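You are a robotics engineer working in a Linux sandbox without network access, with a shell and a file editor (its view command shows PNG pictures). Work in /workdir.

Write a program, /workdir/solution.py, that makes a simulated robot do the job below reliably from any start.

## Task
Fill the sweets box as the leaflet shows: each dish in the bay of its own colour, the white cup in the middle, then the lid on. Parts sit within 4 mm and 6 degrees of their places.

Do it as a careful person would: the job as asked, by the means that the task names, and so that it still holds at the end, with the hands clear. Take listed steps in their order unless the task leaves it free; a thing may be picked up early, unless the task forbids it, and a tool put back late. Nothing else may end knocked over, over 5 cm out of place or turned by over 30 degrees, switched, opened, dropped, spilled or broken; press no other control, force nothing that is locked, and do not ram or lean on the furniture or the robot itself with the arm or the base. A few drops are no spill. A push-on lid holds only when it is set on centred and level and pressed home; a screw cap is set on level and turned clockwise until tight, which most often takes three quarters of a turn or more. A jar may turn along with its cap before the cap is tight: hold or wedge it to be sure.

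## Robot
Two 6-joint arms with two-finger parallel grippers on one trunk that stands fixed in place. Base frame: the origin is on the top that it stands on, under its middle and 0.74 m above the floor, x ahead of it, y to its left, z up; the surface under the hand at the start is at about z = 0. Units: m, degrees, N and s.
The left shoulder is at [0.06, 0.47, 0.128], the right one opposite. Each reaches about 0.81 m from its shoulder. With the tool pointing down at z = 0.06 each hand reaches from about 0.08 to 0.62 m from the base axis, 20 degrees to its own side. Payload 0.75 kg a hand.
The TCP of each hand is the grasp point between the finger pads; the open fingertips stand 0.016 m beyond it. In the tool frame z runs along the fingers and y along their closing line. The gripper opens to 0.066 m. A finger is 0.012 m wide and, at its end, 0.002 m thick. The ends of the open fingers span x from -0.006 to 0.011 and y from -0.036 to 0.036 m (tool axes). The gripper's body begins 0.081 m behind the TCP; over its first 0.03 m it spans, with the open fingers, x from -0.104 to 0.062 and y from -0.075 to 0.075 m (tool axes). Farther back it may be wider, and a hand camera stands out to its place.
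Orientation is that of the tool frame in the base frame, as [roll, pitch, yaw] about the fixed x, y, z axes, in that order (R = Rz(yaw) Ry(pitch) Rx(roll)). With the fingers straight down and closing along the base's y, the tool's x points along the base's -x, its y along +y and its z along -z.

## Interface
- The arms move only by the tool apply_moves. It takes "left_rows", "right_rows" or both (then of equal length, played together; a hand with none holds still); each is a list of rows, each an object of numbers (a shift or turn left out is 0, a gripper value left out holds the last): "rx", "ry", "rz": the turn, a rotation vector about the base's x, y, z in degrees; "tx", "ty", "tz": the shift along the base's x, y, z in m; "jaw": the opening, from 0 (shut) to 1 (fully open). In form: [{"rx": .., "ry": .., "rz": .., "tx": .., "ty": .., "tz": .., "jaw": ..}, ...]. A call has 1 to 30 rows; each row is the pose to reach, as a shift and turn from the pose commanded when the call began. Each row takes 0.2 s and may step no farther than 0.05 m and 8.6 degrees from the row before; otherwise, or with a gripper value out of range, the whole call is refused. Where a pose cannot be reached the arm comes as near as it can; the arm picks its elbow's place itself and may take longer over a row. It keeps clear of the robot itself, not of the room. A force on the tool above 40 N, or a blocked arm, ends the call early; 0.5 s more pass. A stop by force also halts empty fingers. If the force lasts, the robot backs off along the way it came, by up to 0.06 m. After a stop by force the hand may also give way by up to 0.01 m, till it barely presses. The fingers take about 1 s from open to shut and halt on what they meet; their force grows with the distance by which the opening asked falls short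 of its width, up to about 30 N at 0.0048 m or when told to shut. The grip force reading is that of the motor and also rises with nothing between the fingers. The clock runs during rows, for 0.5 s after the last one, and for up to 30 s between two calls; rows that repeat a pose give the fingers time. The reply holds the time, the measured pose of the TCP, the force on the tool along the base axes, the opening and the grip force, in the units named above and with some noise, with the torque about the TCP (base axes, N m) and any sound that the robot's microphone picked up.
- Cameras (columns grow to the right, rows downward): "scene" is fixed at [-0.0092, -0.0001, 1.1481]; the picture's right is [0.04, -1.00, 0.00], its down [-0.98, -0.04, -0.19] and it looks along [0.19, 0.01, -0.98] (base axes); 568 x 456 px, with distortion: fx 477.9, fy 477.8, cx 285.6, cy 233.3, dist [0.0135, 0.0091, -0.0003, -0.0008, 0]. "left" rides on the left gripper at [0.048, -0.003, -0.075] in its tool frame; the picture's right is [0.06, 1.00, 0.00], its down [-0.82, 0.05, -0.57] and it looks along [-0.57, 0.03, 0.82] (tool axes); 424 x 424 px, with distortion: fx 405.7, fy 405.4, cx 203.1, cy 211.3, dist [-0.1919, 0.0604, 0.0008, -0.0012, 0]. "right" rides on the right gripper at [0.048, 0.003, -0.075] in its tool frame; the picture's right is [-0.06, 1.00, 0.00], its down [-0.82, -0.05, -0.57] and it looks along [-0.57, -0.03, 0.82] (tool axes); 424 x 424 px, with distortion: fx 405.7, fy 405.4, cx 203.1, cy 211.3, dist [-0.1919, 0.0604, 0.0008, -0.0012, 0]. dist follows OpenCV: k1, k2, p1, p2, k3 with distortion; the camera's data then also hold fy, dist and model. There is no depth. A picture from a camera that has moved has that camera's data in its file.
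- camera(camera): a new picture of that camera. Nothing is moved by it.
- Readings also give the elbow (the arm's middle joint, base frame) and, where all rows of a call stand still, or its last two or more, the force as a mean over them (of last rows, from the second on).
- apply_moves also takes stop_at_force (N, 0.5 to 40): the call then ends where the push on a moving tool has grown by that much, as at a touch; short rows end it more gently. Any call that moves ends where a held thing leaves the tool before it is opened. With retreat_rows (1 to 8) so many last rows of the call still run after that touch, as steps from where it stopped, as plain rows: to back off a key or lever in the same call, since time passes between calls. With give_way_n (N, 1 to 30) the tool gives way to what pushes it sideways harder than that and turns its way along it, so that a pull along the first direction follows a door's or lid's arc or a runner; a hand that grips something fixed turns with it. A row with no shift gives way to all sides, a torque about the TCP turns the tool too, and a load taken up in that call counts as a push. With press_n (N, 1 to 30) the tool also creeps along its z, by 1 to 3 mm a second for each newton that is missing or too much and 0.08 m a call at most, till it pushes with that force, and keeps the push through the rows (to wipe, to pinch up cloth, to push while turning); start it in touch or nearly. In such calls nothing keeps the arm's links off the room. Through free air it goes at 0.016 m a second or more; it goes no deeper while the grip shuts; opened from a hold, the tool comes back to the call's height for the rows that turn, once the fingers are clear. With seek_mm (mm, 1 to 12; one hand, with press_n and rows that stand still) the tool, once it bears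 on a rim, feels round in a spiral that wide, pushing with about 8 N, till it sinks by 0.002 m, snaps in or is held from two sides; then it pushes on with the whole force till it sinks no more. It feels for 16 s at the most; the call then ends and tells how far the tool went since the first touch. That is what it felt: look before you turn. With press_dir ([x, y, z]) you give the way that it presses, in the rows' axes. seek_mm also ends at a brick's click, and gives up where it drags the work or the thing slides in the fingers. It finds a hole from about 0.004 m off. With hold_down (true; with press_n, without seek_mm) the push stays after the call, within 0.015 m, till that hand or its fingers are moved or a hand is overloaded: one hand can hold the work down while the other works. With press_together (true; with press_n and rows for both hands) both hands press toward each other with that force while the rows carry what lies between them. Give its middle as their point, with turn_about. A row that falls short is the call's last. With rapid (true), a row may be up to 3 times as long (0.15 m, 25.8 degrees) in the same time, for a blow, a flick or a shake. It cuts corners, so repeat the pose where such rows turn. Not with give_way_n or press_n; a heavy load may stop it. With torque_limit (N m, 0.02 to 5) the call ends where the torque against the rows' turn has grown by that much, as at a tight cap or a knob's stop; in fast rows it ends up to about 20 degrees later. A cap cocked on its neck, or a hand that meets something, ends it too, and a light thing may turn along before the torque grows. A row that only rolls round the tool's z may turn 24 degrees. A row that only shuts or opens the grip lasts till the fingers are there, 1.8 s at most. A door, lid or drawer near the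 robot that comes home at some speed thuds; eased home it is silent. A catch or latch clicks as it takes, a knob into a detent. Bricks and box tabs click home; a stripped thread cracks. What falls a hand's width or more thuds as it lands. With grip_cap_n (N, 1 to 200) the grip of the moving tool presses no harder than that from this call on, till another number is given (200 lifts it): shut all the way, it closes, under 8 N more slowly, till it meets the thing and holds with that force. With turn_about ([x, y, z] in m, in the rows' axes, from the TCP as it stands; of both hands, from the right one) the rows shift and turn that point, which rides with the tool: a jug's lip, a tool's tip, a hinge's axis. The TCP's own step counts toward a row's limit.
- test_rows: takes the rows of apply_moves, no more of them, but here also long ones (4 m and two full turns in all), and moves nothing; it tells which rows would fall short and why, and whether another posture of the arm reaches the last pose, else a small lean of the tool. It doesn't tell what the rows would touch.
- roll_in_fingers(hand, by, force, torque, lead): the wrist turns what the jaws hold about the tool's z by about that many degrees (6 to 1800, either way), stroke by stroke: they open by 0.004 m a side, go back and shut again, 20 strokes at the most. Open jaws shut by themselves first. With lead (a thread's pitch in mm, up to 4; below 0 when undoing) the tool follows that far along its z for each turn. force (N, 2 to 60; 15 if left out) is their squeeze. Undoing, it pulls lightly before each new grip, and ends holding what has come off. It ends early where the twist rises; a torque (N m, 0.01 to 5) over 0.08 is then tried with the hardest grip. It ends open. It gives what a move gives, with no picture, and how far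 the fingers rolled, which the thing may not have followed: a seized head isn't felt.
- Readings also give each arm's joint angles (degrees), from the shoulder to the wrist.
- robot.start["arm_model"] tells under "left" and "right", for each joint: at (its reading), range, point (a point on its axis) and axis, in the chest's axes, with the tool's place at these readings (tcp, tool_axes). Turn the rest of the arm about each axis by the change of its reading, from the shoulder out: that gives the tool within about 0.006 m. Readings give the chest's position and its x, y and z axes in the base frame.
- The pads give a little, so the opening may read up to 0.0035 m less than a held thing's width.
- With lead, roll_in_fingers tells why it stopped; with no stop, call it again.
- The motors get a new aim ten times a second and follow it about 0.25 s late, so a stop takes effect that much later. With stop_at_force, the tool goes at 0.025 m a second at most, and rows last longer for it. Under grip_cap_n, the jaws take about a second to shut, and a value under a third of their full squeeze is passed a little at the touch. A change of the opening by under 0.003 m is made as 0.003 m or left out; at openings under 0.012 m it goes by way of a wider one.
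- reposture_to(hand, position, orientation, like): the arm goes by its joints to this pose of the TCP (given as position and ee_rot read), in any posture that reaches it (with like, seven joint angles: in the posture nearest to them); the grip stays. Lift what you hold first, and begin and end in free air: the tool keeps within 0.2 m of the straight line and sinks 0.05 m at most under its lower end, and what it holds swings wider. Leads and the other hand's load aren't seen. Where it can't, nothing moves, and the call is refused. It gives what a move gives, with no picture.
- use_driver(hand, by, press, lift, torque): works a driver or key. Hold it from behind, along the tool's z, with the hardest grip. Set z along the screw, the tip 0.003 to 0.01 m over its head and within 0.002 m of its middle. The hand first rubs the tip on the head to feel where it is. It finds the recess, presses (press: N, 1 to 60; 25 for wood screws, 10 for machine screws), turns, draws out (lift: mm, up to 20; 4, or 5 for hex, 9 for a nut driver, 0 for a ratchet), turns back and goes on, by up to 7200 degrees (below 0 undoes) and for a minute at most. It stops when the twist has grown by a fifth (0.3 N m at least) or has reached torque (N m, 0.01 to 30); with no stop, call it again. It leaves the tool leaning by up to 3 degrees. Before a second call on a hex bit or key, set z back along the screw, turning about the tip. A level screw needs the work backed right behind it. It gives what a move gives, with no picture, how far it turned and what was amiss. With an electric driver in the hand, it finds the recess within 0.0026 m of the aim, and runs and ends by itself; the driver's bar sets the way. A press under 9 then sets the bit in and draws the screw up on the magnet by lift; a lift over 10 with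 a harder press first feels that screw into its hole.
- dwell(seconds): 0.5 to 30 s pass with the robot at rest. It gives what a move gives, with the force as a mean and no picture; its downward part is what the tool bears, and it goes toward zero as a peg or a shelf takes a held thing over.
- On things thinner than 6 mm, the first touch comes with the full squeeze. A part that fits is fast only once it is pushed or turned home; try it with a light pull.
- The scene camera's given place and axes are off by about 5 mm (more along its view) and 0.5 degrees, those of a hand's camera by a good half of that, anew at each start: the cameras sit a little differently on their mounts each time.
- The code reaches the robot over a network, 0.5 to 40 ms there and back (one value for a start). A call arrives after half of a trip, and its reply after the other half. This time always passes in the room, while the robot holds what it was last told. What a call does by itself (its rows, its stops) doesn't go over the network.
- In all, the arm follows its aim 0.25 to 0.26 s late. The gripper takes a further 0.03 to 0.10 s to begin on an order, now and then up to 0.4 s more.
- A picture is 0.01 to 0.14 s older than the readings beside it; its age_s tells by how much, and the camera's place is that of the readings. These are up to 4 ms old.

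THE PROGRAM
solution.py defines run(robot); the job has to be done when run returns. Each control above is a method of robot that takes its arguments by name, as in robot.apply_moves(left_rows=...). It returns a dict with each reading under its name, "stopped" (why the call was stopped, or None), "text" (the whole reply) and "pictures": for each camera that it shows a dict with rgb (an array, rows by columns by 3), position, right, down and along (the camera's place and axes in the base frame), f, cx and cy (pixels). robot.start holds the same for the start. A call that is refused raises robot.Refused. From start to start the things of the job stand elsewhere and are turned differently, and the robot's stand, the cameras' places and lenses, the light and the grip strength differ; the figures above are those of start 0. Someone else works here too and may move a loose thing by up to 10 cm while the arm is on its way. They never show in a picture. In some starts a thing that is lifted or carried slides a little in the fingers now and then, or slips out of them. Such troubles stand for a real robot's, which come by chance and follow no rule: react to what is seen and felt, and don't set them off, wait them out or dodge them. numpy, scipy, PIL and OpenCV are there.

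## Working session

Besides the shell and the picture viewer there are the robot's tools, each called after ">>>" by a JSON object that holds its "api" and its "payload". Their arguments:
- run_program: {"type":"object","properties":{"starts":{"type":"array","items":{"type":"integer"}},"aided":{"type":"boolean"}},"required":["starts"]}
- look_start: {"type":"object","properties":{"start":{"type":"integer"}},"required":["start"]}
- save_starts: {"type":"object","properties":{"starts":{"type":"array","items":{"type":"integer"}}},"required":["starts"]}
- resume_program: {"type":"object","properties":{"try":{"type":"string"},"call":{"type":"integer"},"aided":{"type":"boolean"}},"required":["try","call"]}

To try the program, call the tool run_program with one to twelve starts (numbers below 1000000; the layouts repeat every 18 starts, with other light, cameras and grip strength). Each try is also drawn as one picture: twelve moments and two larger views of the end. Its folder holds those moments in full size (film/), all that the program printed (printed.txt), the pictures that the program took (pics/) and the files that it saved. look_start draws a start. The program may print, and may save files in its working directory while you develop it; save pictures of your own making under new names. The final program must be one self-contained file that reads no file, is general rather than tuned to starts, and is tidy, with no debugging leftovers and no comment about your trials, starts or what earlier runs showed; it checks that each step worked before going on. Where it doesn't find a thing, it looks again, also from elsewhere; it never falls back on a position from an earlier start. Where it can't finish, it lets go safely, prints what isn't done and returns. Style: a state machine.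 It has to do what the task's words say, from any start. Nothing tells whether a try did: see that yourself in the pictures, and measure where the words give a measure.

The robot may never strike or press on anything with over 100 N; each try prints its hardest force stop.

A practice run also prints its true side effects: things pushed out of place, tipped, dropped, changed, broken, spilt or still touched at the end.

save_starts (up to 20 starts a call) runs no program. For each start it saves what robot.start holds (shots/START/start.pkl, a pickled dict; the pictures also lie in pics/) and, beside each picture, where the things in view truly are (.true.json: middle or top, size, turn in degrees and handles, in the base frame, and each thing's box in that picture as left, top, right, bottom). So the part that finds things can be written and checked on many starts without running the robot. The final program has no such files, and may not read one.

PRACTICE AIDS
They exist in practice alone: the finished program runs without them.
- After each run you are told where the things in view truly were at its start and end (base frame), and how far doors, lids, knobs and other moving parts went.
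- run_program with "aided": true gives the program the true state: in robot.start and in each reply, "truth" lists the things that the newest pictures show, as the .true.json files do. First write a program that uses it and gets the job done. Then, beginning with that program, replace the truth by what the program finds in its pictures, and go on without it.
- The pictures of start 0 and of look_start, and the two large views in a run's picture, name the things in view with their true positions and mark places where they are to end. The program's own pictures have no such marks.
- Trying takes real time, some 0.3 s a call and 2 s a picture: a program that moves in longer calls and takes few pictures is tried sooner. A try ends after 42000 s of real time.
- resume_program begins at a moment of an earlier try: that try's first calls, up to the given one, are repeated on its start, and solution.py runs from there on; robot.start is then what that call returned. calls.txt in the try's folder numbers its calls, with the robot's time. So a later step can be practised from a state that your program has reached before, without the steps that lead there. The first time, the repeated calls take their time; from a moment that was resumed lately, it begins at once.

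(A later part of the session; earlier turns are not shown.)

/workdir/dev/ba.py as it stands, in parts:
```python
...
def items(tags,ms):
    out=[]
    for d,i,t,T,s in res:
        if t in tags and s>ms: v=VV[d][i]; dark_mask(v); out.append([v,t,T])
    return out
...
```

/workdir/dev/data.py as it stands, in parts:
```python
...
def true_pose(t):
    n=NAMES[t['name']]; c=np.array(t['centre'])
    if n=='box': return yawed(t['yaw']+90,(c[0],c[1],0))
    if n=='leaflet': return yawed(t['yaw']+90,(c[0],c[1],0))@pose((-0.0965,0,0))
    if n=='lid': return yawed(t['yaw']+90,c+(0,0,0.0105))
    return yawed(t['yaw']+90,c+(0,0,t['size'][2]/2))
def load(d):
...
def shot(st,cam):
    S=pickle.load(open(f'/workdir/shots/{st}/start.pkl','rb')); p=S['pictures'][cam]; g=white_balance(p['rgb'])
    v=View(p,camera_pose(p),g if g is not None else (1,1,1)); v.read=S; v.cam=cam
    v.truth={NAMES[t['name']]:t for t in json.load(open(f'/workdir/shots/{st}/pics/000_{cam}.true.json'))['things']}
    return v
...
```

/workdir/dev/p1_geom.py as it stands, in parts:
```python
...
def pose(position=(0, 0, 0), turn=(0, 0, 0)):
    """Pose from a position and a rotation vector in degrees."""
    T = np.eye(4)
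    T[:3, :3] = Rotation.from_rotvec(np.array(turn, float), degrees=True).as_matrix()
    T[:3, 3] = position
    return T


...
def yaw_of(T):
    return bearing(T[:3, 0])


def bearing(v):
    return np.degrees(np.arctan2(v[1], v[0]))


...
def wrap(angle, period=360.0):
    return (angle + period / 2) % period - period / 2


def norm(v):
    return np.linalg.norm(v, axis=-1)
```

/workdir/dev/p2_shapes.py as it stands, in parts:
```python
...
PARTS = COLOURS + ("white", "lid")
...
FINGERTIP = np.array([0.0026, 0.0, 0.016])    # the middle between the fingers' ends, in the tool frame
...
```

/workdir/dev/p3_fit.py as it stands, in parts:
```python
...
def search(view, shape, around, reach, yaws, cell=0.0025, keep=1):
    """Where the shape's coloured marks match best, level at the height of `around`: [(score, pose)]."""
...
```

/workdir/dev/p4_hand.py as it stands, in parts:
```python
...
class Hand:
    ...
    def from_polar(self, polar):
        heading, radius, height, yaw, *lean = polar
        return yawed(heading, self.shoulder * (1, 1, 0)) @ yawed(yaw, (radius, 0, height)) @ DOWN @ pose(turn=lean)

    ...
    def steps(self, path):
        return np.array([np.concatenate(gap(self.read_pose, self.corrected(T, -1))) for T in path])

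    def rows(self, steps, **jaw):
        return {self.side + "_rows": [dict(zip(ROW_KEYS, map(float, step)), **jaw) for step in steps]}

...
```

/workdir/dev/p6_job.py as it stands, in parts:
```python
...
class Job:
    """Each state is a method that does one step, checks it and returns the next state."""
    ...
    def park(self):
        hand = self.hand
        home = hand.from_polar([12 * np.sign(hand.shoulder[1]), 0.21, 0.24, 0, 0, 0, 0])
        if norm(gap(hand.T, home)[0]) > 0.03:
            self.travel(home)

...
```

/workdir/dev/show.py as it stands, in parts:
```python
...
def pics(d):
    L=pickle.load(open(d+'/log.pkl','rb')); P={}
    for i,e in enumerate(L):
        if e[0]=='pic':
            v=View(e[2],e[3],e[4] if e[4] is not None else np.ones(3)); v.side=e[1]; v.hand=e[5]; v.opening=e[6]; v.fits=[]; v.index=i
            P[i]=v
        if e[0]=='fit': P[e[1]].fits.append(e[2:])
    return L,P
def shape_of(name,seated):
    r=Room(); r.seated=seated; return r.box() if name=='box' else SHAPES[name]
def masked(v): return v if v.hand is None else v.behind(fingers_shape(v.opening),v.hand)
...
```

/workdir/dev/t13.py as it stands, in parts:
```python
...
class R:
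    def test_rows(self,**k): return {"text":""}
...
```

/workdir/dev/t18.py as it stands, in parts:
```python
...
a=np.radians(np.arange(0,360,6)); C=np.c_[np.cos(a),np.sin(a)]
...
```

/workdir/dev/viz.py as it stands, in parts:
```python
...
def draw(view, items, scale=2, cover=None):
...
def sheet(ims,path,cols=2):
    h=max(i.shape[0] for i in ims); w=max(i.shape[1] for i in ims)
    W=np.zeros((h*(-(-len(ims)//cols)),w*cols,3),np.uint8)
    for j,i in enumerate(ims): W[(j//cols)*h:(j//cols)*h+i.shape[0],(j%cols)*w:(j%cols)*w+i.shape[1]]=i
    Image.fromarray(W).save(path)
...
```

>>> {"api": "run_program", "payload": {"starts": [2,4,5,6,7,8,9,10]}}

```text
start 2: the program ran to its end; ended at 553 s after 438 calls; force stops 0; side effects: none; picture: runs/013_start2/film.png
truly, at the start (base frame, m): lacquer sweets box middle [0.358, -0.061, 0.01], turned -94.0 degrees; candied coconut dish middle [0.257, 0.12, 0.025], turned -80.0 degrees; candied ginger dish middle [0.215, 0.318, 0.023], turned 20.0 degrees; candied kumquat dish middle [0.445, 0.299, 0.025], turned 76.0 degrees; candied lotus seed dish middle [0.36, 0.336, 0.025], turned -94.0 degrees; candied tamarind dish middle [0.546, 0.206, 0.022], turned -178.0 degrees; candied winter melon dish middle [0.169, 0.116, 0.015], turned -85.0 degrees; sweets box lid middle [0.39, -0.29, 0.05], turned 1.0 degrees; sweet dish board middle [0.376, 0.206, 0.005], turned -90.0 degrees; sweets box leaflet middle [0.659, -0.084, 0.133], turned -91.0 degrees; sweets lid board middle [0.364, -0.336, 0.005], turned -86.0 degrees
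truly, at the end (base frame, m): lacquer sweets box middle [0.358, -0.064, 0.01], turned -93.0 degrees; candied coconut dish middle [0.414, -0.066, 0.021], turned -94.0 degrees; candied ginger dish middle [0.388, -0.018, 0.021], turned -33.0 degrees; candied kumquat dish middle [0.331, -0.014, 0.021], turned 27.0 degrees; candied lotus seed dish middle [0.301, -0.062, 0.021], turned 86.0 degrees; candied tamarind dish middle [0.328, -0.112, 0.021], turned 147.0 degrees; candied winter melon dish middle [0.382, -0.115, 0.021], turned -153.0 degrees; melon seed cup middle [0.357, -0.064, 0.028], turned -153.0 degrees; sweets box lid middle [0.359, -0.063, 0.046], turned 27.0 degrees; sweets lid board middle [0.364, -0.336, 0.005], turned -86.0 degrees; sweet dish board middle [0.376, 0.206, 0.005], turned -90.0 degrees
Interrupted in step 'grip': stopped in row 6 (left hand): the held thing left the tool; the commanded pose is now the measured one
The box is filled and its lid is on.
tries [1, 2, 1, 1, 1, 1, 2, 1] t 552.7

start 4: the program ran to its end; ended at 658 s after 446 calls; force stops 0; side effects: none; picture: runs/013_start4/film.png
truly, at the start (base frame, m): lacquer sweets box middle [0.327, -0.061, 0.01], turned -87.0 degrees; candied coconut dish middle [0.163, 0.008, 0.015], turned -127.0 degrees; candied ginger dish middle [0.448, 0.266, 0.025], turned 78.0 degrees; candied kumquat dish middle [0.479, 0.078, 0.023], turned 78.0 degrees; candied lotus seed dish middle [0.337, 0.312, 0.025], turned -21.0 degrees; candied tamarind dish middle [0.547, 0.285, 0.02], turned 50.0 degrees; candied winter melon dish middle [0.313, 0.138, 0.025], turned 16.0 degrees; melon seed cup middle [0.249, -0.358, 0.032], turned -118.0 degrees; sweets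 box lid middle [0.42, -0.331, 0.05], turned -88.0 degrees; sweet dish board middle [0.373, 0.219, 0.005], turned -90.0 degrees; sweets lid board middle [0.37, -0.333, 0.005], turned -88.0 degrees; sweets box leaflet middle [0.65, -0.064, 0.133], turned -92.0 degrees
truly, at the end (base frame, m): lacquer sweets box middle [0.326, -0.058, 0.01], turned -86.0 degrees; candied coconut dish middle [0.382, -0.055, 0.021], turned -86.0 degrees; candied ginger dish middle [0.352, -0.007, 0.021], turned -26.0 degrees; candied kumquat dish middle [0.295, -0.012, 0.021], turned 34.0 degrees; candied lotus seed dish middle [0.271, -0.061, 0.021], turned 93.0 degrees; candied tamarind dish middle [0.301, -0.108, 0.021], turned 154.0 degrees; candied winter melon dish middle [0.358, -0.104, 0.021], turned -146.0 degrees; melon seed cup middle [0.327, -0.058, 0.028], turned -146.0 degrees; sweets box lid middle [0.327, -0.057, 0.046], turned -86.0 degrees; sweets lid board middle [0.37, -0.333, 0.005], turned -88.0 degrees; sweet dish board middle [0.373, 0.219, 0.005], turned -90.0 degrees
The box is filled and its lid is on.
tries [1, 1, 1, 2, 2, 2, 1, 1] t 657.9

start 5: the program ran to its end; ended at 534 s after 380 calls; force stops 0; side effects: none; picture: runs/013_start5/film.png
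truly, at the start (base frame, m): lacquer sweets box middle [0.276, -0.051, 0.01], turned -83.0 degrees; candied coconut dish middle [0.496, 0.258, 0.022], turned -17.0 degrees; candied ginger dish middle [0.245, 0.335, 0.025], turned -49.0 degrees; candied kumquat dish middle [0.444, -0.026, 0.015], turned -80.0 degrees; candied lotus seed dish middle [0.368, 0.206, 0.025], turned -6.0 degrees; candied tamarind dish middle [0.217, 0.219, 0.025], turned 15.0 degrees; candied winter melon dish middle [0.422, 0.403, 0.02], turned -173.0 degrees; melon seed cup middle [0.171, -0.348, 0.032], turned 70.0 degrees; sweets box lid middle [0.349, -0.392, 0.05], turned -106.0 degrees; sweet dish board middle [0.325, 0.25, 0.005], turned -90.0 degrees; sweets box leaflet middle [0.596, -0.042, 0.133], turned -88.0 degrees; sweets lid board middle [0.312, -0.321, 0.005], turned -89.0 degrees
truly, at the end (base frame, m): lacquer sweets box middle [0.278, -0.053, 0.01], turned -83.0 degrees; candied coconut dish middle [0.334, -0.047, 0.021], turned -83.0 degrees; candied ginger dish middle [0.3, -0.001, 0.021], turned -24.0 degrees; candied kumquat dish middle [0.243, -0.008, 0.021], turned 37.0 degrees; candied lotus seed dish middle [0.222, -0.06, 0.021], turned 96.0 degrees; candied tamarind dish middle [0.256, -0.106, 0.021], turned 157.0 degrees; candied winter melon dish middle [0.311, -0.099, 0.021], turned -143.0 degrees; melon seed cup middle [0.279, -0.053, 0.028], turned 37.0 degrees; sweets box lid middle [0.279, -0.052, 0.046], turned -23.0 degrees; sweets lid board middle [0.312, -0.321, 0.005], turned -89.0 degrees; sweet dish board middle [0.325, 0.25, 0.005], turned -90.0 degrees
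The box is filled and its lid is on.
tries [1, 1, 2, 1, 1, 2, 1, 1] t 533.7

start 6: the program ran to its end; ended at 523 s after 372 calls; force stops 0; side effects: none; picture: runs/013_start6/film.png
truly, at the start (base frame, m): lacquer sweets box middle [0.316, -0.073, 0.01], turned -89.0 degrees; candied coconut dish middle [0.238, 0.098, 0.025], turned 167.0 degrees; candied ginger dish middle [0.223, 0.356, 0.02], turned 164.0 degrees; candied kumquat dish middle [0.416, 0.201, 0.025], turned -76.0 degrees; candied lotus seed dish middle [0.349, 0.337, 0.024], turned 108.0 degrees; candied tamarind dish middle [0.453, 0.345, 0.023], turned -34.0 degrees; candied winter melon dish middle [0.135, 0.075, 0.015], turned 104.0 degrees; melon seed cup middle [0.225, -0.274, 0.032], turned -20.0 degrees; sweets box lid middle [0.367, -0.353, 0.05], turned -88.0 degrees; sweet dish board middle [0.325, 0.2, 0.005], turned -90.0 degrees; sweets box leaflet middle [0.601, -0.043, 0.133], turned -90.0 degrees; sweets lid board middle [0.317, -0.354, 0.005], turned -88.0 degrees
truly, at the end (base frame, m): lacquer sweets box middle [0.317, -0.075, 0.01], turned -89.0 degrees; candied coconut dish middle [0.373, -0.075, 0.021], turned -89.0 degrees; candied ginger dish middle [0.345, -0.026, 0.021], turned -29.0 degrees; candied kumquat dish middle [0.289, -0.027, 0.021], turned 31.0 degrees; candied lotus seed dish middle [0.26, -0.075, 0.021], turned 90.0 degrees; candied tamarind dish middle [0.29, -0.125, 0.021], turned 151.0 degrees; candied winter melon dish middle [0.344, -0.122, 0.021], turned -149.0 degrees; melon seed cup middle [0.317, -0.074, 0.028], turned -29.0 degrees; sweets box lid middle [0.317, -0.073, 0.046], turned -90.0 degrees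; sweets lid board middle [0.317, -0.354, 0.005], turned -88.0 degrees; sweet dish board middle [0.325, 0.2, 0.005], turned -90.0 degrees
The box is filled and its lid is on.
tries [1, 1, 1, 1, 1, 1, 1, 1] t 522.8

start 7: the program ran to its end; ended at 566 s after 412 calls; force stops 0; side effects: none; picture: runs/013_start7/film.png
truly, at the start (base frame, m): lacquer sweets box middle [0.329, -0.06, 0.01], turned -95.0 degrees; candied coconut dish middle [0.472, 0.134, 0.025], turned -106.0 degrees; candied ginger dish middle [0.368, 0.122, 0.025], turned 61.0 degrees; candied kumquat dish middle [0.479, -0.05, 0.015], turned -82.0 degrees; candied lotus seed dish middle [0.181, 0.237, 0.019], turned -49.0 degrees; candied tamarind dish middle [0.457, 0.306, 0.025], turned 156.0 degrees; candied winter melon dish middle [0.231, 0.36, 0.021], turned 1.0 degrees; melon seed cup middle [0.162, -0.284, 0.022], turned -54.0 degrees; sweets box lid middle [0.393, -0.402, 0.05], turned 91.0 degrees; sweet dish board middle [0.368, 0.213, 0.005], turned -91.0 degrees; sweets lid board middle [0.36, -0.362, 0.005], turned -83.0 degrees; sweets box leaflet middle [0.664, -0.051, 0.133], turned -90.0 degrees
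truly, at the end (base frame, m): lacquer sweets box middle [0.343, -0.039, 0.01], turned -87.0 degrees; candied coconut dish middle [0.4, -0.036, 0.021], turned -87.0 degrees; candied ginger dish middle [0.369, 0.01, 0.021], turned -27.0 degrees; candied kumquat dish middle [0.313, 0.008, 0.021], turned 32.0 degrees; candied lotus seed dish middle [0.288, -0.041, 0.021], turned 93.0 degrees; candied tamarind dish middle [0.316, -0.089, 0.021], turned 153.0 degrees; candied winter melon dish middle [0.373, -0.086, 0.021], turned -147.0 degrees; melon seed cup middle [0.343, -0.038, 0.028], turned -87.0 degrees; sweets box lid middle [0.344, -0.037, 0.046], turned 93.0 degrees; sweets lid board middle [0.36, -0.362, 0.005], turned -83.0 degrees; sweet dish board middle [0.368, 0.213, 0.005], turned -91.0 degrees
The box is filled and its lid is on.
tries [1, 1, 1, 1, 1, 2, 1, 1] t 566.2

start 8: the program ran to its end; ended at 586 s after 429 calls; force stops 0; side effects: none; picture: runs/013_start8/film.png
truly, at the start (base frame, m): lacquer sweets box middle [0.335, -0.07, 0.01], turned -90.0 degrees; candied coconut dish middle [0.23, 0.261, 0.025], turned 163.0 degrees; candied ginger dish middle [0.193, 0.072, 0.015], turned 84.0 degrees; candied kumquat dish middle [0.261, 0.166, 0.025], turned -174.0 degrees; candied lotus seed dish middle [0.357, 0.258, 0.025], turned 92.0 degrees; candied tamarind dish middle [0.484, 0.273, 0.025], turned 148.0 degrees; candied winter melon dish middle [0.187, -0.141, 0.015], turned 69.0 degrees; melon seed cup middle [0.196, -0.295, 0.027], turned -39.0 degrees; sweets box lid middle [0.415, -0.34, 0.05], turned -90.0 degrees; sweet dish board middle [0.37, 0.196, 0.005], turned -88.0 degrees; sweets lid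 board middle [0.365, -0.339, 0.005], turned -90.0 degrees; sweets box leaflet middle [0.653, -0.095, 0.133], turned -91.0 degrees
truly, at the end (base frame, m): lacquer sweets box middle [0.342, -0.074, 0.01], turned -90.0 degrees; candied coconut dish middle [0.399, -0.075, 0.021], turned -90.0 degrees; candied ginger dish middle [0.371, -0.025, 0.021], turned -30.0 degrees; candied kumquat dish middle [0.315, -0.026, 0.021], turned 30.0 degrees; candied lotus seed dish middle [0.286, -0.074, 0.021], turned 90.0 degrees; candied tamarind dish middle [0.315, -0.122, 0.021], turned 149.0 degrees; candied winter melon dish middle [0.37, -0.121, 0.021], turned -151.0 degrees; melon seed cup middle [0.343, -0.074, 0.028], turned -90.0 degrees; sweets box lid middle [0.343, -0.073, 0.046], turned -90.0 degrees; sweets lid board middle [0.365, -0.339, 0.005], turned -90.0 degrees; sweet dish board middle [0.37, 0.196, 0.005], turned -88.0 degrees
Interrupted in step 'grip': stopped in row 6 (left hand): the held thing left the tool; the commanded pose is now the measured one
The box is filled and its lid is on.
tries [1, 1, 2, 1, 1, 2, 1, 1] t 586.1

start 9: the program ran to its end; ended at 423 s after 732 calls; force stops 0; side effects: none; picture: runs/013_start9/film.png
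truly, at the start (base frame, m): lacquer sweets box middle [0.274, -0.036, 0.01], turned -87.0 degrees; candied coconut dish middle [0.272, 0.152, 0.025], turned -28.0 degrees; candied ginger dish middle [0.48, 0.352, 0.024], turned -139.0 degrees; candied kumquat dish middle [0.434, -0.013, 0.015], turned 75.0 degrees; candied lotus seed dish middle [0.35, 0.408, 0.015], turned 57.0 degrees; candied tamarind dish middle [0.121, 0.208, 0.015], turned 109.0 degrees; candied winter melon dish middle [0.185, 0.365, 0.025], turned -136.0 degrees; melon seed cup middle [0.181, -0.304, 0.032], turned -78.0 degrees; sweets box lid middle [0.37, -0.422, 0.05], turned 163.0 degrees; sweets box leaflet middle [0.6, -0.012, 0.133], turned -87.0 degrees; sweet dish board middle [0.325, 0.25, 0.005], turned -90.0 degrees; sweets lid board middle [0.315, -0.323, 0.005], turned -89.0 degrees
truly, at the end (base frame, m): lacquer sweets box middle [0.275, -0.038, 0.01], turned -86.0 degrees; candied coconut dish middle [0.332, -0.036, 0.021], turned -86.0 degrees; candied ginger dish middle [0.3, 0.013, 0.021], turned -26.0 degrees; candied kumquat dish middle [0.244, 0.009, 0.021], turned 33.0 degrees; candied lotus seed dish middle [0.22, -0.043, 0.021], turned 93.0 degrees; candied tamarind dish middle [0.251, -0.09, 0.021], turned 154.0 degrees; candied winter melon dish middle [0.185, 0.365, 0.025], turned -136.0 degrees; melon seed cup middle [0.181, -0.304, 0.032], turned -78.0 degrees; sweets box lid middle [0.37, -0.422, 0.05], turned 163.0 degrees; sweets lid board middle [0.315, -0.323, 0.005], turned -89.0 degrees; sweet dish board middle [0.325, 0.25, 0.005], turned -90.0 degrees; cake box leaflet middle [0.03, -0.851, 0.133], turned 0.0 degrees
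Interrupted in step 'grip': stopped in row 6 (left hand): the held thing left the tool; the commanded pose is now the measured one
Interrupted in step 'grip': stopped in row 6 (left hand): the held thing left the tool; the commanded pose is now the measured one
Not in place: the pink dish, the white cup, the lid
tries [1, 1, 1, 3, 1, 9, 0, 0] t 423.2

start 10: the program ran to its end; ended at 644 s after 463 calls; force stops 0; side effects: none; picture: runs/013_start10/film.png
truly, at the start (base frame, m): lacquer sweets box middle [0.362, -0.06, 0.01], turned -90.0 degrees; candied coconut dish middle [0.369, 0.113, 0.025], turned 151.0 degrees; candied ginger dish middle [0.233, 0.36, 0.021], turned -98.0 degrees; candied kumquat dish middle [0.202, 0.237, 0.025], turned -57.0 degrees; candied lotus seed dish middle [0.328, 0.274, 0.025], turned 94.0 degrees; candied tamarind dish middle [0.447, 0.236, 0.025], turned 137.0 degrees; candied winter melon dish middle [0.178, -0.021, 0.015], turned 113.0 degrees; melon seed cup middle [0.244, -0.397, 0.032], turned 121.0 degrees; sweets box lid middle [0.418, -0.348, 0.05], turned -88.0 degrees; sweet dish board middle [0.342, 0.213, 0.005], turned -86.0 degrees; sweets box leaflet middle [0.655, -0.04, 0.133], turned -88.0 degrees; sweets lid board middle [0.368, -0.35, 0.005], turned -88.0 degrees
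truly, at the end (base frame, m): lacquer sweets box middle [0.365, -0.059, 0.01], turned -90.0 degrees; candied coconut dish middle [0.422, -0.06, 0.021], turned -90.0 degrees; candied ginger dish middle [0.394, -0.01, 0.021], turned -30.0 degrees; candied kumquat dish middle [0.338, -0.012, 0.021], turned 30.0 degrees; candied lotus seed dish middle [0.31, -0.06, 0.021], turned 89.0 degrees; candied tamarind dish middle [0.337, -0.108, 0.021], turned 150.0 degrees; candied winter melon dish middle [0.393, -0.108, 0.021], turned -150.0 degrees; melon seed cup middle [0.366, -0.059, 0.028], turned 90.0 degrees; sweets box lid middle [0.366, -0.058, 0.046], turned -90.0 degrees; sweets lid board middle [0.368, -0.35, 0.005], turned -88.0 degrees; sweet dish board middle [0.342, 0.213, 0.005], turned -86.0 degrees
The box is filled and its lid is on.
tries [1, 2, 1, 1, 1, 1, 1, 1] t 643.9
```

```bash
cd /workdir/dev; python summ.py 013; awk '/STATE choose yellow/{f=1} f' ../runs/013_start9/notes.txt | cut -c1-130 | tail -48
```

```text
013_start2 tries [1, 2, 1, 1, 1, 1, 2, 1] t 552.7 | seat xy 2.1 z -1.1..1.7 (0.2) tilt 0.6 yaw 0.5 | mount 0.57 283:STOP[stopped in row 6 (left hand): the held thing left the t] 284:recover:blue 289:find:blue 1314:weak:box:0.72
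013_start4 tries [1, 1, 1, 2, 2, 2, 1, 1] t 657.9 | seat xy 1.3 z -0.8..1.5 (0.2) tilt 1.0 yaw 0.6 | 465:weak:green:0.78 496:relay:purple 567:find:purple 684:relay:yellow 763:find:yellow 846:weak:box:0.77 854:weak:box:0.77 899:relay:pink 991:find:pink 1433:weak:box:0.79
013_start5 tries [1, 1, 2, 1, 1, 2, 1, 1] t 533.7 | seat xy 1.5 z -0.4..1.8 (0.0) tilt 0.5 yaw 0.6 | 346:LOST:green 348:find:green 754:relay:pink 839:find:pink 1120:weak:box:0.75
013_start6 tries [1, 1, 1, 1, 1, 1, 1, 1] t 522.8 | seat xy 2.5 z -0.7..1.7 (0.3) tilt 0.5 yaw 0.4 | 
013_start7 tries [1, 1, 1, 1, 1, 2, 1, 1] t 566.2 | seat xy 1.3 z -0.4..1.5 (0.1) tilt 1.1 yaw 0.3 | 211:LOST:box 213:find:red 855:relay:pink 935:find:pink
013_start8 tries [1, 1, 2, 1, 1, 2, 1, 1] t 586.1 | seat xy 1.8 z -0.7..2.0 (0.1) tilt 0.6 yaw 0.5 | 391:STOP[stopped in row 6 (left hand): the held thing left the t] 392:recover:green 397:find:green 634:weak:box:0.77 880:relay:pink 958:find:pink 1265:weak:box:0.71 1281:weak:box:0.78
013_start9 tries [1, 1, 1, 3, 1, 9, 0, 0] t 423.2 | seat xy 1.9 z -0.4..1.0 (0.1) tilt 0.6 yaw 0.3 | 587:STOP[stopped in row 6 (left hand): the held thing left the t] 588:recover:purple 593:find:purple 636:STOP[stopped in row 6 (left hand): the held thing left the t] 637:recover:purple 642:find:purple 879:find:pink 888:find:pink 895:find:pink 902:find:pink 909:find:pink 916:find:pink 923:find:pink 930:find:pink 937:find:pink
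013_start10 tries [1, 2, 1, 1, 1, 1, 1, 1] t 643.9 | seat xy 1.9 z -0.8..1.6 (0.1) tilt 0.6 yaw 0.8 | 322:relay:blue 401:find:blue 1231:weak:box:0.70
878 STATE choose yellow left 395.20
879 STATE find pink left 395.20
885 spot pink 1.00 150 [184.2, 367.5, 37.8] -48.40 0.63
887 STATE choose pink left 402.60
888 STATE find pink left 402.60
892 spot pink 1.00 160 [183.2, 367.1, 38.6] -48.26 0.49
894 STATE choose pink left 404.90
895 STATE find pink left 404.90
899 spot pink 1.00 160 [183.4, 367.0, 38.7] -48.29 0.44
901 STATE choose pink left 406.90
902 STATE find pink left 406.90
906 spot pink 0.99 159 [183.2, 366.8, 38.6] -48.28 0.46
908 STATE choose pink left 409.00
909 STATE find pink left 409.00
913 spot pink 0.99 159 [183.1, 366.8, 38.7] -48.28 0.47
915 STATE choose pink left 411.10
916 STATE find pink left 411.10
920 spot pink 0.99 159 [183.3, 366.7, 38.8] -48.30 0.53
922 STATE choose pink left 413.10
923 STATE find pink left 413.10
927 spot pink 0.99 159 [183.0, 366.9, 38.5] -48.28 0.51
929 STATE choose pink left 415.20
930 STATE find pink left 415.20
934 spot pink 0.99 158 [183.0, 366.4, 38.9] -48.27 0.48
936 STATE choose pink left 417.30
937 STATE find pink left 417.30
941 spot pink 1.00 160 [183.2, 366.9, 38.5] -48.23 0.43
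943 STATE choose pink left 419.40
944 STATE finish pink left 419.40
```

```bash
cd /workdir; cat > solution.py <<'E'
import sys,re; sys.path.insert(0,'/workdir/dev')
from p6_job import *
def run(robot):
    job=Job(robot)
    for h in job.hands:
        job.hand=h; job.park()
    out={}; h=job.hands[0]
    radii=np.arange(0.21,0.10,-0.004)[:27]
    for z,yaw,pitch,roll in itertools.product((0.017,0.027),(30,60,75,90,105,120,140),(-32,-16,0,16,32),(-16,-8,0,8,16)):
        Ts=[h.from_polar([-40,0.3,0.1,yaw*t,0,0,0]) for t in (0,0.5,1)]+[h.from_polar([-40,r,z,yaw,0,0,0])@pose(turn=(roll,pitch,0))@pose(-FINGERTIP) for r in radii]
        t=robot.test_rows(**h.rows(h.steps(Ts)))['text']
        m=re.search(r'\(row (\d+): (.*?);',t)
        out[z,yaw,pitch,roll]=radii[max(int(m.group(1))-5,0)] if m else 0.1
    pickle.dump(out,open('probe.pkl','wb'))
E
```

```text
(no output)
```

>>> {"api": "run_program", "payload": {"starts": [9], "aided": true}}

```text
start 9: the program ran to its end; ended at 16 s after 352 calls; force stops 0; side effects: none; picture: runs/014_start9/film.png
truly, at the start (base frame, m): lacquer sweets box middle [0.274, -0.036, 0.01], turned -87.0 degrees; candied coconut dish middle [0.272, 0.152, 0.025], turned -28.0 degrees; candied ginger dish middle [0.48, 0.352, 0.024], turned -139.0 degrees; candied kumquat dish middle [0.434, -0.013, 0.015], turned 75.0 degrees; candied lotus seed dish middle [0.35, 0.408, 0.015], turned 57.0 degrees; candied tamarind dish middle [0.121, 0.208, 0.015], turned 109.0 degrees; candied winter melon dish middle [0.185, 0.365, 0.025], turned -136.0 degrees; melon seed cup middle [0.181, -0.304, 0.032], turned -78.0 degrees; sweets box lid middle [0.37, -0.422, 0.05], turned 163.0 degrees; sweets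 box leaflet middle [0.6, -0.012, 0.133], turned -87.0 degrees; sweet dish board middle [0.325, 0.25, 0.005], turned -90.0 degrees; sweets lid board middle [0.315, -0.323, 0.005], turned -89.0 degrees
truly, at the end (base frame, m): lacquer sweets box middle [0.274, -0.036, 0.01], turned -87.0 degrees; candied coconut dish middle [0.272, 0.152, 0.025], turned -28.0 degrees; candied ginger dish middle [0.48, 0.352, 0.024], turned -139.0 degrees; candied kumquat dish middle [0.434, -0.013, 0.015], turned 75.0 degrees; candied lotus seed dish middle [0.35, 0.408, 0.015], turned 57.0 degrees; candied tamarind dish middle [0.121, 0.208, 0.015], turned 109.0 degrees; candied winter melon dish middle [0.185, 0.365, 0.025], turned -136.0 degrees; melon seed cup middle [0.181, -0.304, 0.032], turned -78.0 degrees; sweets box lid middle [0.37, -0.422, 0.05], turned 163.0 degrees; sweets lid board middle [0.315, -0.323, 0.005], turned -89.0 degrees; sweet dish board middle [0.325, 0.25, 0.005], turned -90.0 degrees; cake box leaflet middle [0.03, -0.851, 0.133], turned 0.0 degrees
```

```bash
cd /workdir/dev; python - <<'E'
import pickle
P=pickle.load(open('/workdir/runs/014_start9/probe.pkl','rb'))
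for z in (0.017,0.027):
    print('z',z,' columns: pitch -32,-16,0,16,32 in blocks; rolls -16,-8,0,8,16 within')
    for yaw in (30,60,75,90,105,120,140):
        print(f'{yaw:4d}',' | '.join(' '.join(f'{P[z,yaw,p,r]*1000:3.0f}' for r in (-16,-8,0,8,16)) for p in (-32,-16,0,16,32)))
E
python - <<'E'
from data import *
out=[]
for st in range(18):
    tr={}
    for c in ('scene','left','right'): tr.update(shot(st,c).truth)
    for n,t in tr.items():
        if n in PARTS:
            T=true_pose(t)
            for sh in ((0.06,0.47,0),(0.06,-0.47,0)):
                o=T[:3,3]-sh
                if norm(o[:2])<0.215: out.append((round(norm(o[:2]),3),st,n,round(abs(wrap(yaw_of(T)+90-bearing(o),180))),round(bearing(o)),t['tilt'],round(T[2,3],3)))
for o in sorted(out): print(*o)
E
```

```text
z 0.017  columns: pitch -32,-16,0,16,32 in blocks; rolls -16,-8,0,8,16 within
  30 194 194 198 202 210 | 174 182 182 182 190 | 150 158 162 162 162 | 138 138 138 142 142 | 134 134 134 134 134
  60 178 186 194 210 210 | 170 182 190 198 210 | 162 174 182 190 198 | 154 158 170 178 186 | 150 150 154 162 170
  75 162 170 182 210 210 | 162 174 182 194 210 | 162 170 182 190 202 | 158 166 178 186 198 | 154 158 170 178 186
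  90 158 166 174 186 210 | 158 170 178 186 206 | 158 170 178 190 198 | 158 170 178 190 210 | 158 170 178 186 210
 105 150 158 166 174 186 | 158 166 178 186 194 | 166 174 182 194 202 | 166 174 186 194 210 | 166 174 186 210 210
 120 146 146 154 158 166 | 154 162 170 178 182 | 166 174 182 190 198 | 174 182 194 202 210 | 182 190 198 210 210
 140 134 134 138 138 210 | 142 146 150 150 206 | 158 166 170 174 174 | 178 186 190 190 194 | 194 198 210 210 210
z 0.027  columns: pitch -32,-16,0,16,32 in blocks; rolls -16,-8,0,8,16 within
  30 190 194 198 202 210 | 162 170 178 182 182 | 146 150 154 162 162 | 138 138 138 138 142 | 134 138 138 138 138
  60 178 186 194 206 210 | 170 178 190 198 206 | 158 170 178 190 198 | 150 158 166 174 186 | 150 150 154 162 170
  75 162 170 182 190 210 | 162 170 182 190 202 | 162 170 178 190 198 | 158 166 174 182 194 | 154 158 166 178 186
  90 158 166 174 182 194 | 158 166 174 186 194 | 158 166 174 186 198 | 158 166 174 186 198 | 158 166 174 186 198
 105 150 158 166 174 186 | 158 166 174 182 194 | 162 170 182 190 198 | 166 174 182 194 206 | 166 174 182 194 210
 120 146 150 154 158 166 | 154 162 166 174 182 | 162 170 178 190 198 | 174 182 190 202 206 | 182 190 198 206 210
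 140 138 138 138 138 210 | 142 146 146 150 194 | 154 158 166 170 174 | 174 178 186 190 194 | 194 198 210 210 210
0.163 9 pink 84 -40 0 0.04
0.165 5 white 22 48 0 0.054
0.171 14 pink 25 -40 10 0.034
0.193 0 red 16 -70 0 0.03
0.198 10 white 81 22 0 0.054
0.199 6 blue 19 -35 11 0.035
0.203 7 pink 34 -33 17 0.036
0.203 13 blue 49 -42 12 0.038
0.203 15 white 9 54 0 0.054
0.205 9 white 48 54 0 0.054
0.205 10 blue 66 -32 14 0.036
0.206 12 white 25 21 0 0.054
0.209 17 blue 9 -37 10 0.038
0.212 7 white 65 61 0 0.044
```

```bash
cd /workdir/dev; awk '$1>130 && $1<250' ../runs/013_start7/notes.txt | cut -c1-130; for r in 2 4 5 8 10; do grep -B2 -A1 -E "track box 0\.[67]" ../runs/013_start$r/notes.txt | cut -c1-110| head -12; done
```

```text
131 grip 50.30 28.70
135 track red 0.98 280 moved [-0.8, 0.2, 1.2] [-0.1, -0.2, 0.4]
137 STATE deliver red left 107.70
145 track red 0.98 279 moved [-0.0, 0.0, -0.1] [0.2, 0.2, -0.2]
147 track box 0.97 74 moved [0.0, 0.2, -0.4] [0.0, 0.0, -0.0]
149 STATE lower red left 113.20
153 track red 0.98 280 moved [-0.1, 0.1, 0.1] [0.1, 0.0, 0.1]
155 track box 1.00 57 moved [0.0, -0.3, 0.4] [-0.0, 0.0, 0.0]
157 off 38.00 [1.3, -1.4, 2.9] [-0.2, -0.1, 0.1]
161 track red 0.97 277 moved [-0.0, 0.0, 0.0] [0.1, 0.0, 0.0]
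163 track box 0.98 59 moved [-0.3, 0.1, -0.0] [-0.0, 0.0, 0.1]
165 off 21.00 [-0.5, 2.0, -8.6] [0.4, 0.4, 0.2]
169 track red 0.98 279 moved [-0.0, -0.1, -0.0] [-0.1, -0.0, 0.0]
171 track box 0.94 62 moved [-0.5, 0.2, -0.0] [0.0, -0.0, 0.6]
173 off 21.00 [0.2, 0.2, 0.9] [-0.0, -0.1, 0.7]
177 track red 0.94 269 moved [-0.0, 0.0, 0.0] [-0.0, 0.0, 0.0]
179 track box 0.96 81 moved [0.5, 0.1, 0.1] [-0.0, -0.1, -0.1]
181 off 9.00 [-0.2, 1.2, -0.4] [-0.0, -0.0, -0.1]
185 track red 0.94 269 moved [0.0, 0.1, 0.0] [0.1, 0.0, 0.0]
187 track box 0.99 90 moved [0.1, 0.2, 0.3] [-0.0, -0.0, -0.4]
189 off 1.00 [0.9, 0.4, 0.3] [0.1, -0.1, -0.5]
190 STATE set_down red left 120.20
193 down [-0.3, -0.2, -0.8] [6.0, -7.5, 8.2]
196 down [0.2, -0.2, -0.2] [6.2, -7.4, 11.2]
199 down [0.2, -0.3, 0.0] [8.3, -9.2, 11.3]
202 down [0.5, -0.5, 0.0] [4.5, -5.7, 15.5]
206 STATE inspect red left 127.80
211 track box LOST
213 STATE find red left 130.70
219 track box 0.89 379 moved [17.7, 21.4, 0.7] [0.1, 0.7, 8.6]
221 track red 0.99 86 moved [0.6, 0.6, 0.8] [-0.4, -0.8, 0.1]
223 track red 0.98 85 moved [1.0, 2.0, 0.3] [0.1, -0.7, -0.4]
225 SEAT red [0.6, 0.6, 0.8] [-0.5, -0.7, 0.1]
226 STATE choose red left 135.30
227 plan blue left 0.46 [0.0, 0.0, 0.0] seat
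228 STATE preview blue left 135.30
234 track box 0.89 371 moved [-0.9, -0.4, 1.1] [0.1, 0.4, -0.3]
236 STATE approach blue left 140.20
244 track blue 0.98 231 moved [-0.9, 2.5, 0.9] [-0.3, 0.3, 0.3]
246 off 0.02 [6.5, 13.5, -46.8] [0.0, 0.2, -0.1]
1305 down [-0.5, -0.2, -0.5] [4.9, 5.8, 15.0]
1309 STATE inspect white right 490.90
1314 track box 0.72 673 moved [-0.7, 0.9, -0.2] [0.0, -0.2, 0.5]
1316 track white 0.99 179 moved [-0.9, -0.1, 0.5] [0.4, -0.1, -0.2]
840 STATE lower yellow right 431.60
844 track yellow 1.00 299 moved [-0.2, 0.2, -6.9] [0.0, -0.5, 0.0]
846 track box 0.77 101 moved [0.5, 0.0, -0.4] [0.2, 0.1, 0.1]
848 off 38.00 [-0.3, 0.3, 7.0] [-0.1, 0.3, 0.0]
852 track yellow 1.00 298 moved [-0.0, -0.0, -0.1] [0.1, -0.3, 0.1]
854 track box 0.77 104 moved [-0.1, -0.1, -0.2] [0.1, -0.0, -0.1]
856 off 21.00 [-0.9, 0.4, -0.3] [-0.1, 0.5, -0.2]
--
1427 off 9.00 [-0.2, -0.6, 0.2] [0.1, 0.1, 0.0]
1431 track lid 0.92 79 moved [0.0, 0.0, -0.0] [-0.0, -0.0, 0.0]
1433 track box 0.79 413 moved [-0.2, -0.2, 0.2] [0.0, -0.0, 0.0]
1435 off 1.00 [-0.6, -0.1, -1.1] [0.0, 0.2, -0.1]
1111 down [0.1, 0.3, 0.1] [2.1, 2.5, 18.7]
1115 STATE inspect white right 472.50
1120 track box 0.75 614 moved [2.7, -1.7, 0.4] [0.6, -0.1, -0.9]
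1122 track white 0.98 157 moved [0.5, -0.0, 0.4] [0.1, -0.0, 0.6]
628 STATE lower purple left 314.90
632 track purple 0.96 298 moved [0.1, -0.2, -3.8] [0.9, 0.3, -0.1]
634 track box 0.77 160 moved [0.9, -0.8, -1.6] [0.5, 0.3, -0.7]
636 off 38.00 [-0.3, -0.3, 4.2] [-0.3, 0.1, -0.6]
--
1256 down [0.0, 0.0, -0.1] [0.9, 3.5, 14.3]
1260 STATE inspect white right 526.10
1265 track box 0.71 586 moved [0.0, 1.3, -0.4] [0.7, -0.3, -0.6]
1267 track white 0.99 156 moved [0.4, 0.1, 0.7] [-0.1, 0.1, 0.1]
--
1273 STATE review lid right 528.40
1279 spot box 0.77 725 [349.7, -69.7, 0.0] -3.06 0.95
1222 down [0.0, 0.1, 0.0] [-1.2, -1.0, 16.3]
1226 STATE inspect white right 584.60
1231 track box 0.70 562 moved [-0.4, 2.0, 0.1] [0.7, -0.0, 0.3]
1233 track white 0.99 162 moved [0.5, 0.5, 0.5] [-0.3, 0.1, -0.1]
```

```bash
cd /workdir/dev; python show.py 013_start7 184,210,218,233 1.0 plain; cp /tmp/a.png /tmp/b.png; python - <<'E'
from show import *
L,P=pics('/workdir/runs/013_start7')
for i in range(188,211):
    e=L[i]
    if e[0]=='move': r=e[4]; print(i,{k:round(v*(1000 if k[0]=='t' else 1),1) for k,v in e[2].items()},e[3],r['time_s'],r['left_position'],r['left_wrist_force'],r['left_width'])
ims=[]
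for run,i in (('013_start10',1231),('013_start8',1265),('013_start8',1279)):
    L,P=pics('/workdir/runs/'+run); v=P[max(k for k in P if k<=i)]
    n,T,seated=[f for f in v.fits if f[0]=='box'][0]
    ims.append(draw(masked(v),[(shape_of(n,seated),T)],1.4))
sheet(ims,'/tmp/a.png',3)
E
```

```text
191 {'tx': -0.0, 'ty': -0.0, 'tz': -3.0, 'rx': 0.0, 'ry': -0.0, 'rz': -0.0} 2 121.2 [0.3864, -0.0566, 0.0342] [6.0, -7.5, 8.2] 0.0503
194 {'tx': -0.0, 'ty': 0.0, 'tz': -3.0, 'rx': 0.0, 'ry': -0.0, 'rz': -0.0} 2 122.2 [0.3866, -0.0568, 0.034] [6.2, -7.4, 11.2] 0.0503
197 {'tx': -0.0, 'ty': -0.0, 'tz': -3.0, 'rx': 0.0, 'ry': -0.0, 'rz': -0.0} 2 123.1 [0.3868, -0.0571, 0.034] [8.3, -9.2, 11.3] 0.0503
200 {'tx': -0.0, 'ty': 0.0, 'tz': -3.0, 'rx': 0.0, 'ry': -0.0, 'rz': -0.0} 2 124.1 [0.3873, -0.0576, 0.034] [4.5, -5.7, 15.5] 0.0503
203 {'tx': 0.0, 'ty': 0.0, 'tz': 0.0, 'rx': 0.0, 'ry': 0.0, 'rz': 0.0, 'jaw': 0.9} 2 126.1 [0.3843, -0.0598, 0.0341] [3.7, -6.5, 1.4] 0.0619
204 {'tx': 1.4, 'ty': -1.0, 'tz': 47.3, 'rx': -0.9, 'ry': -0.8, 'rz': 0.1} 6 127.8 [0.384, -0.0534, 0.0425] [0.5, 0.1, -8.3] 0.0622
207 {'tx': 0.0, 'ty': 0.0, 'tz': 0.0, 'rx': 0.0, 'ry': 0.0, 'rz': 0.0, 'jaw': 1.0} 2 129.3 [0.384, -0.0534, 0.0415] [-7.7, 10.2, -2.3] 0.066
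208 {'tx': 4.1, 'ty': 46.8, 'tz': 22.7, 'rx': -0.4, 'ry': 0.0, 'rz': -0.1} 4 130.7 [0.394, -0.008, 0.0767] [14.5, -17.2, -1.4] 0.066
```

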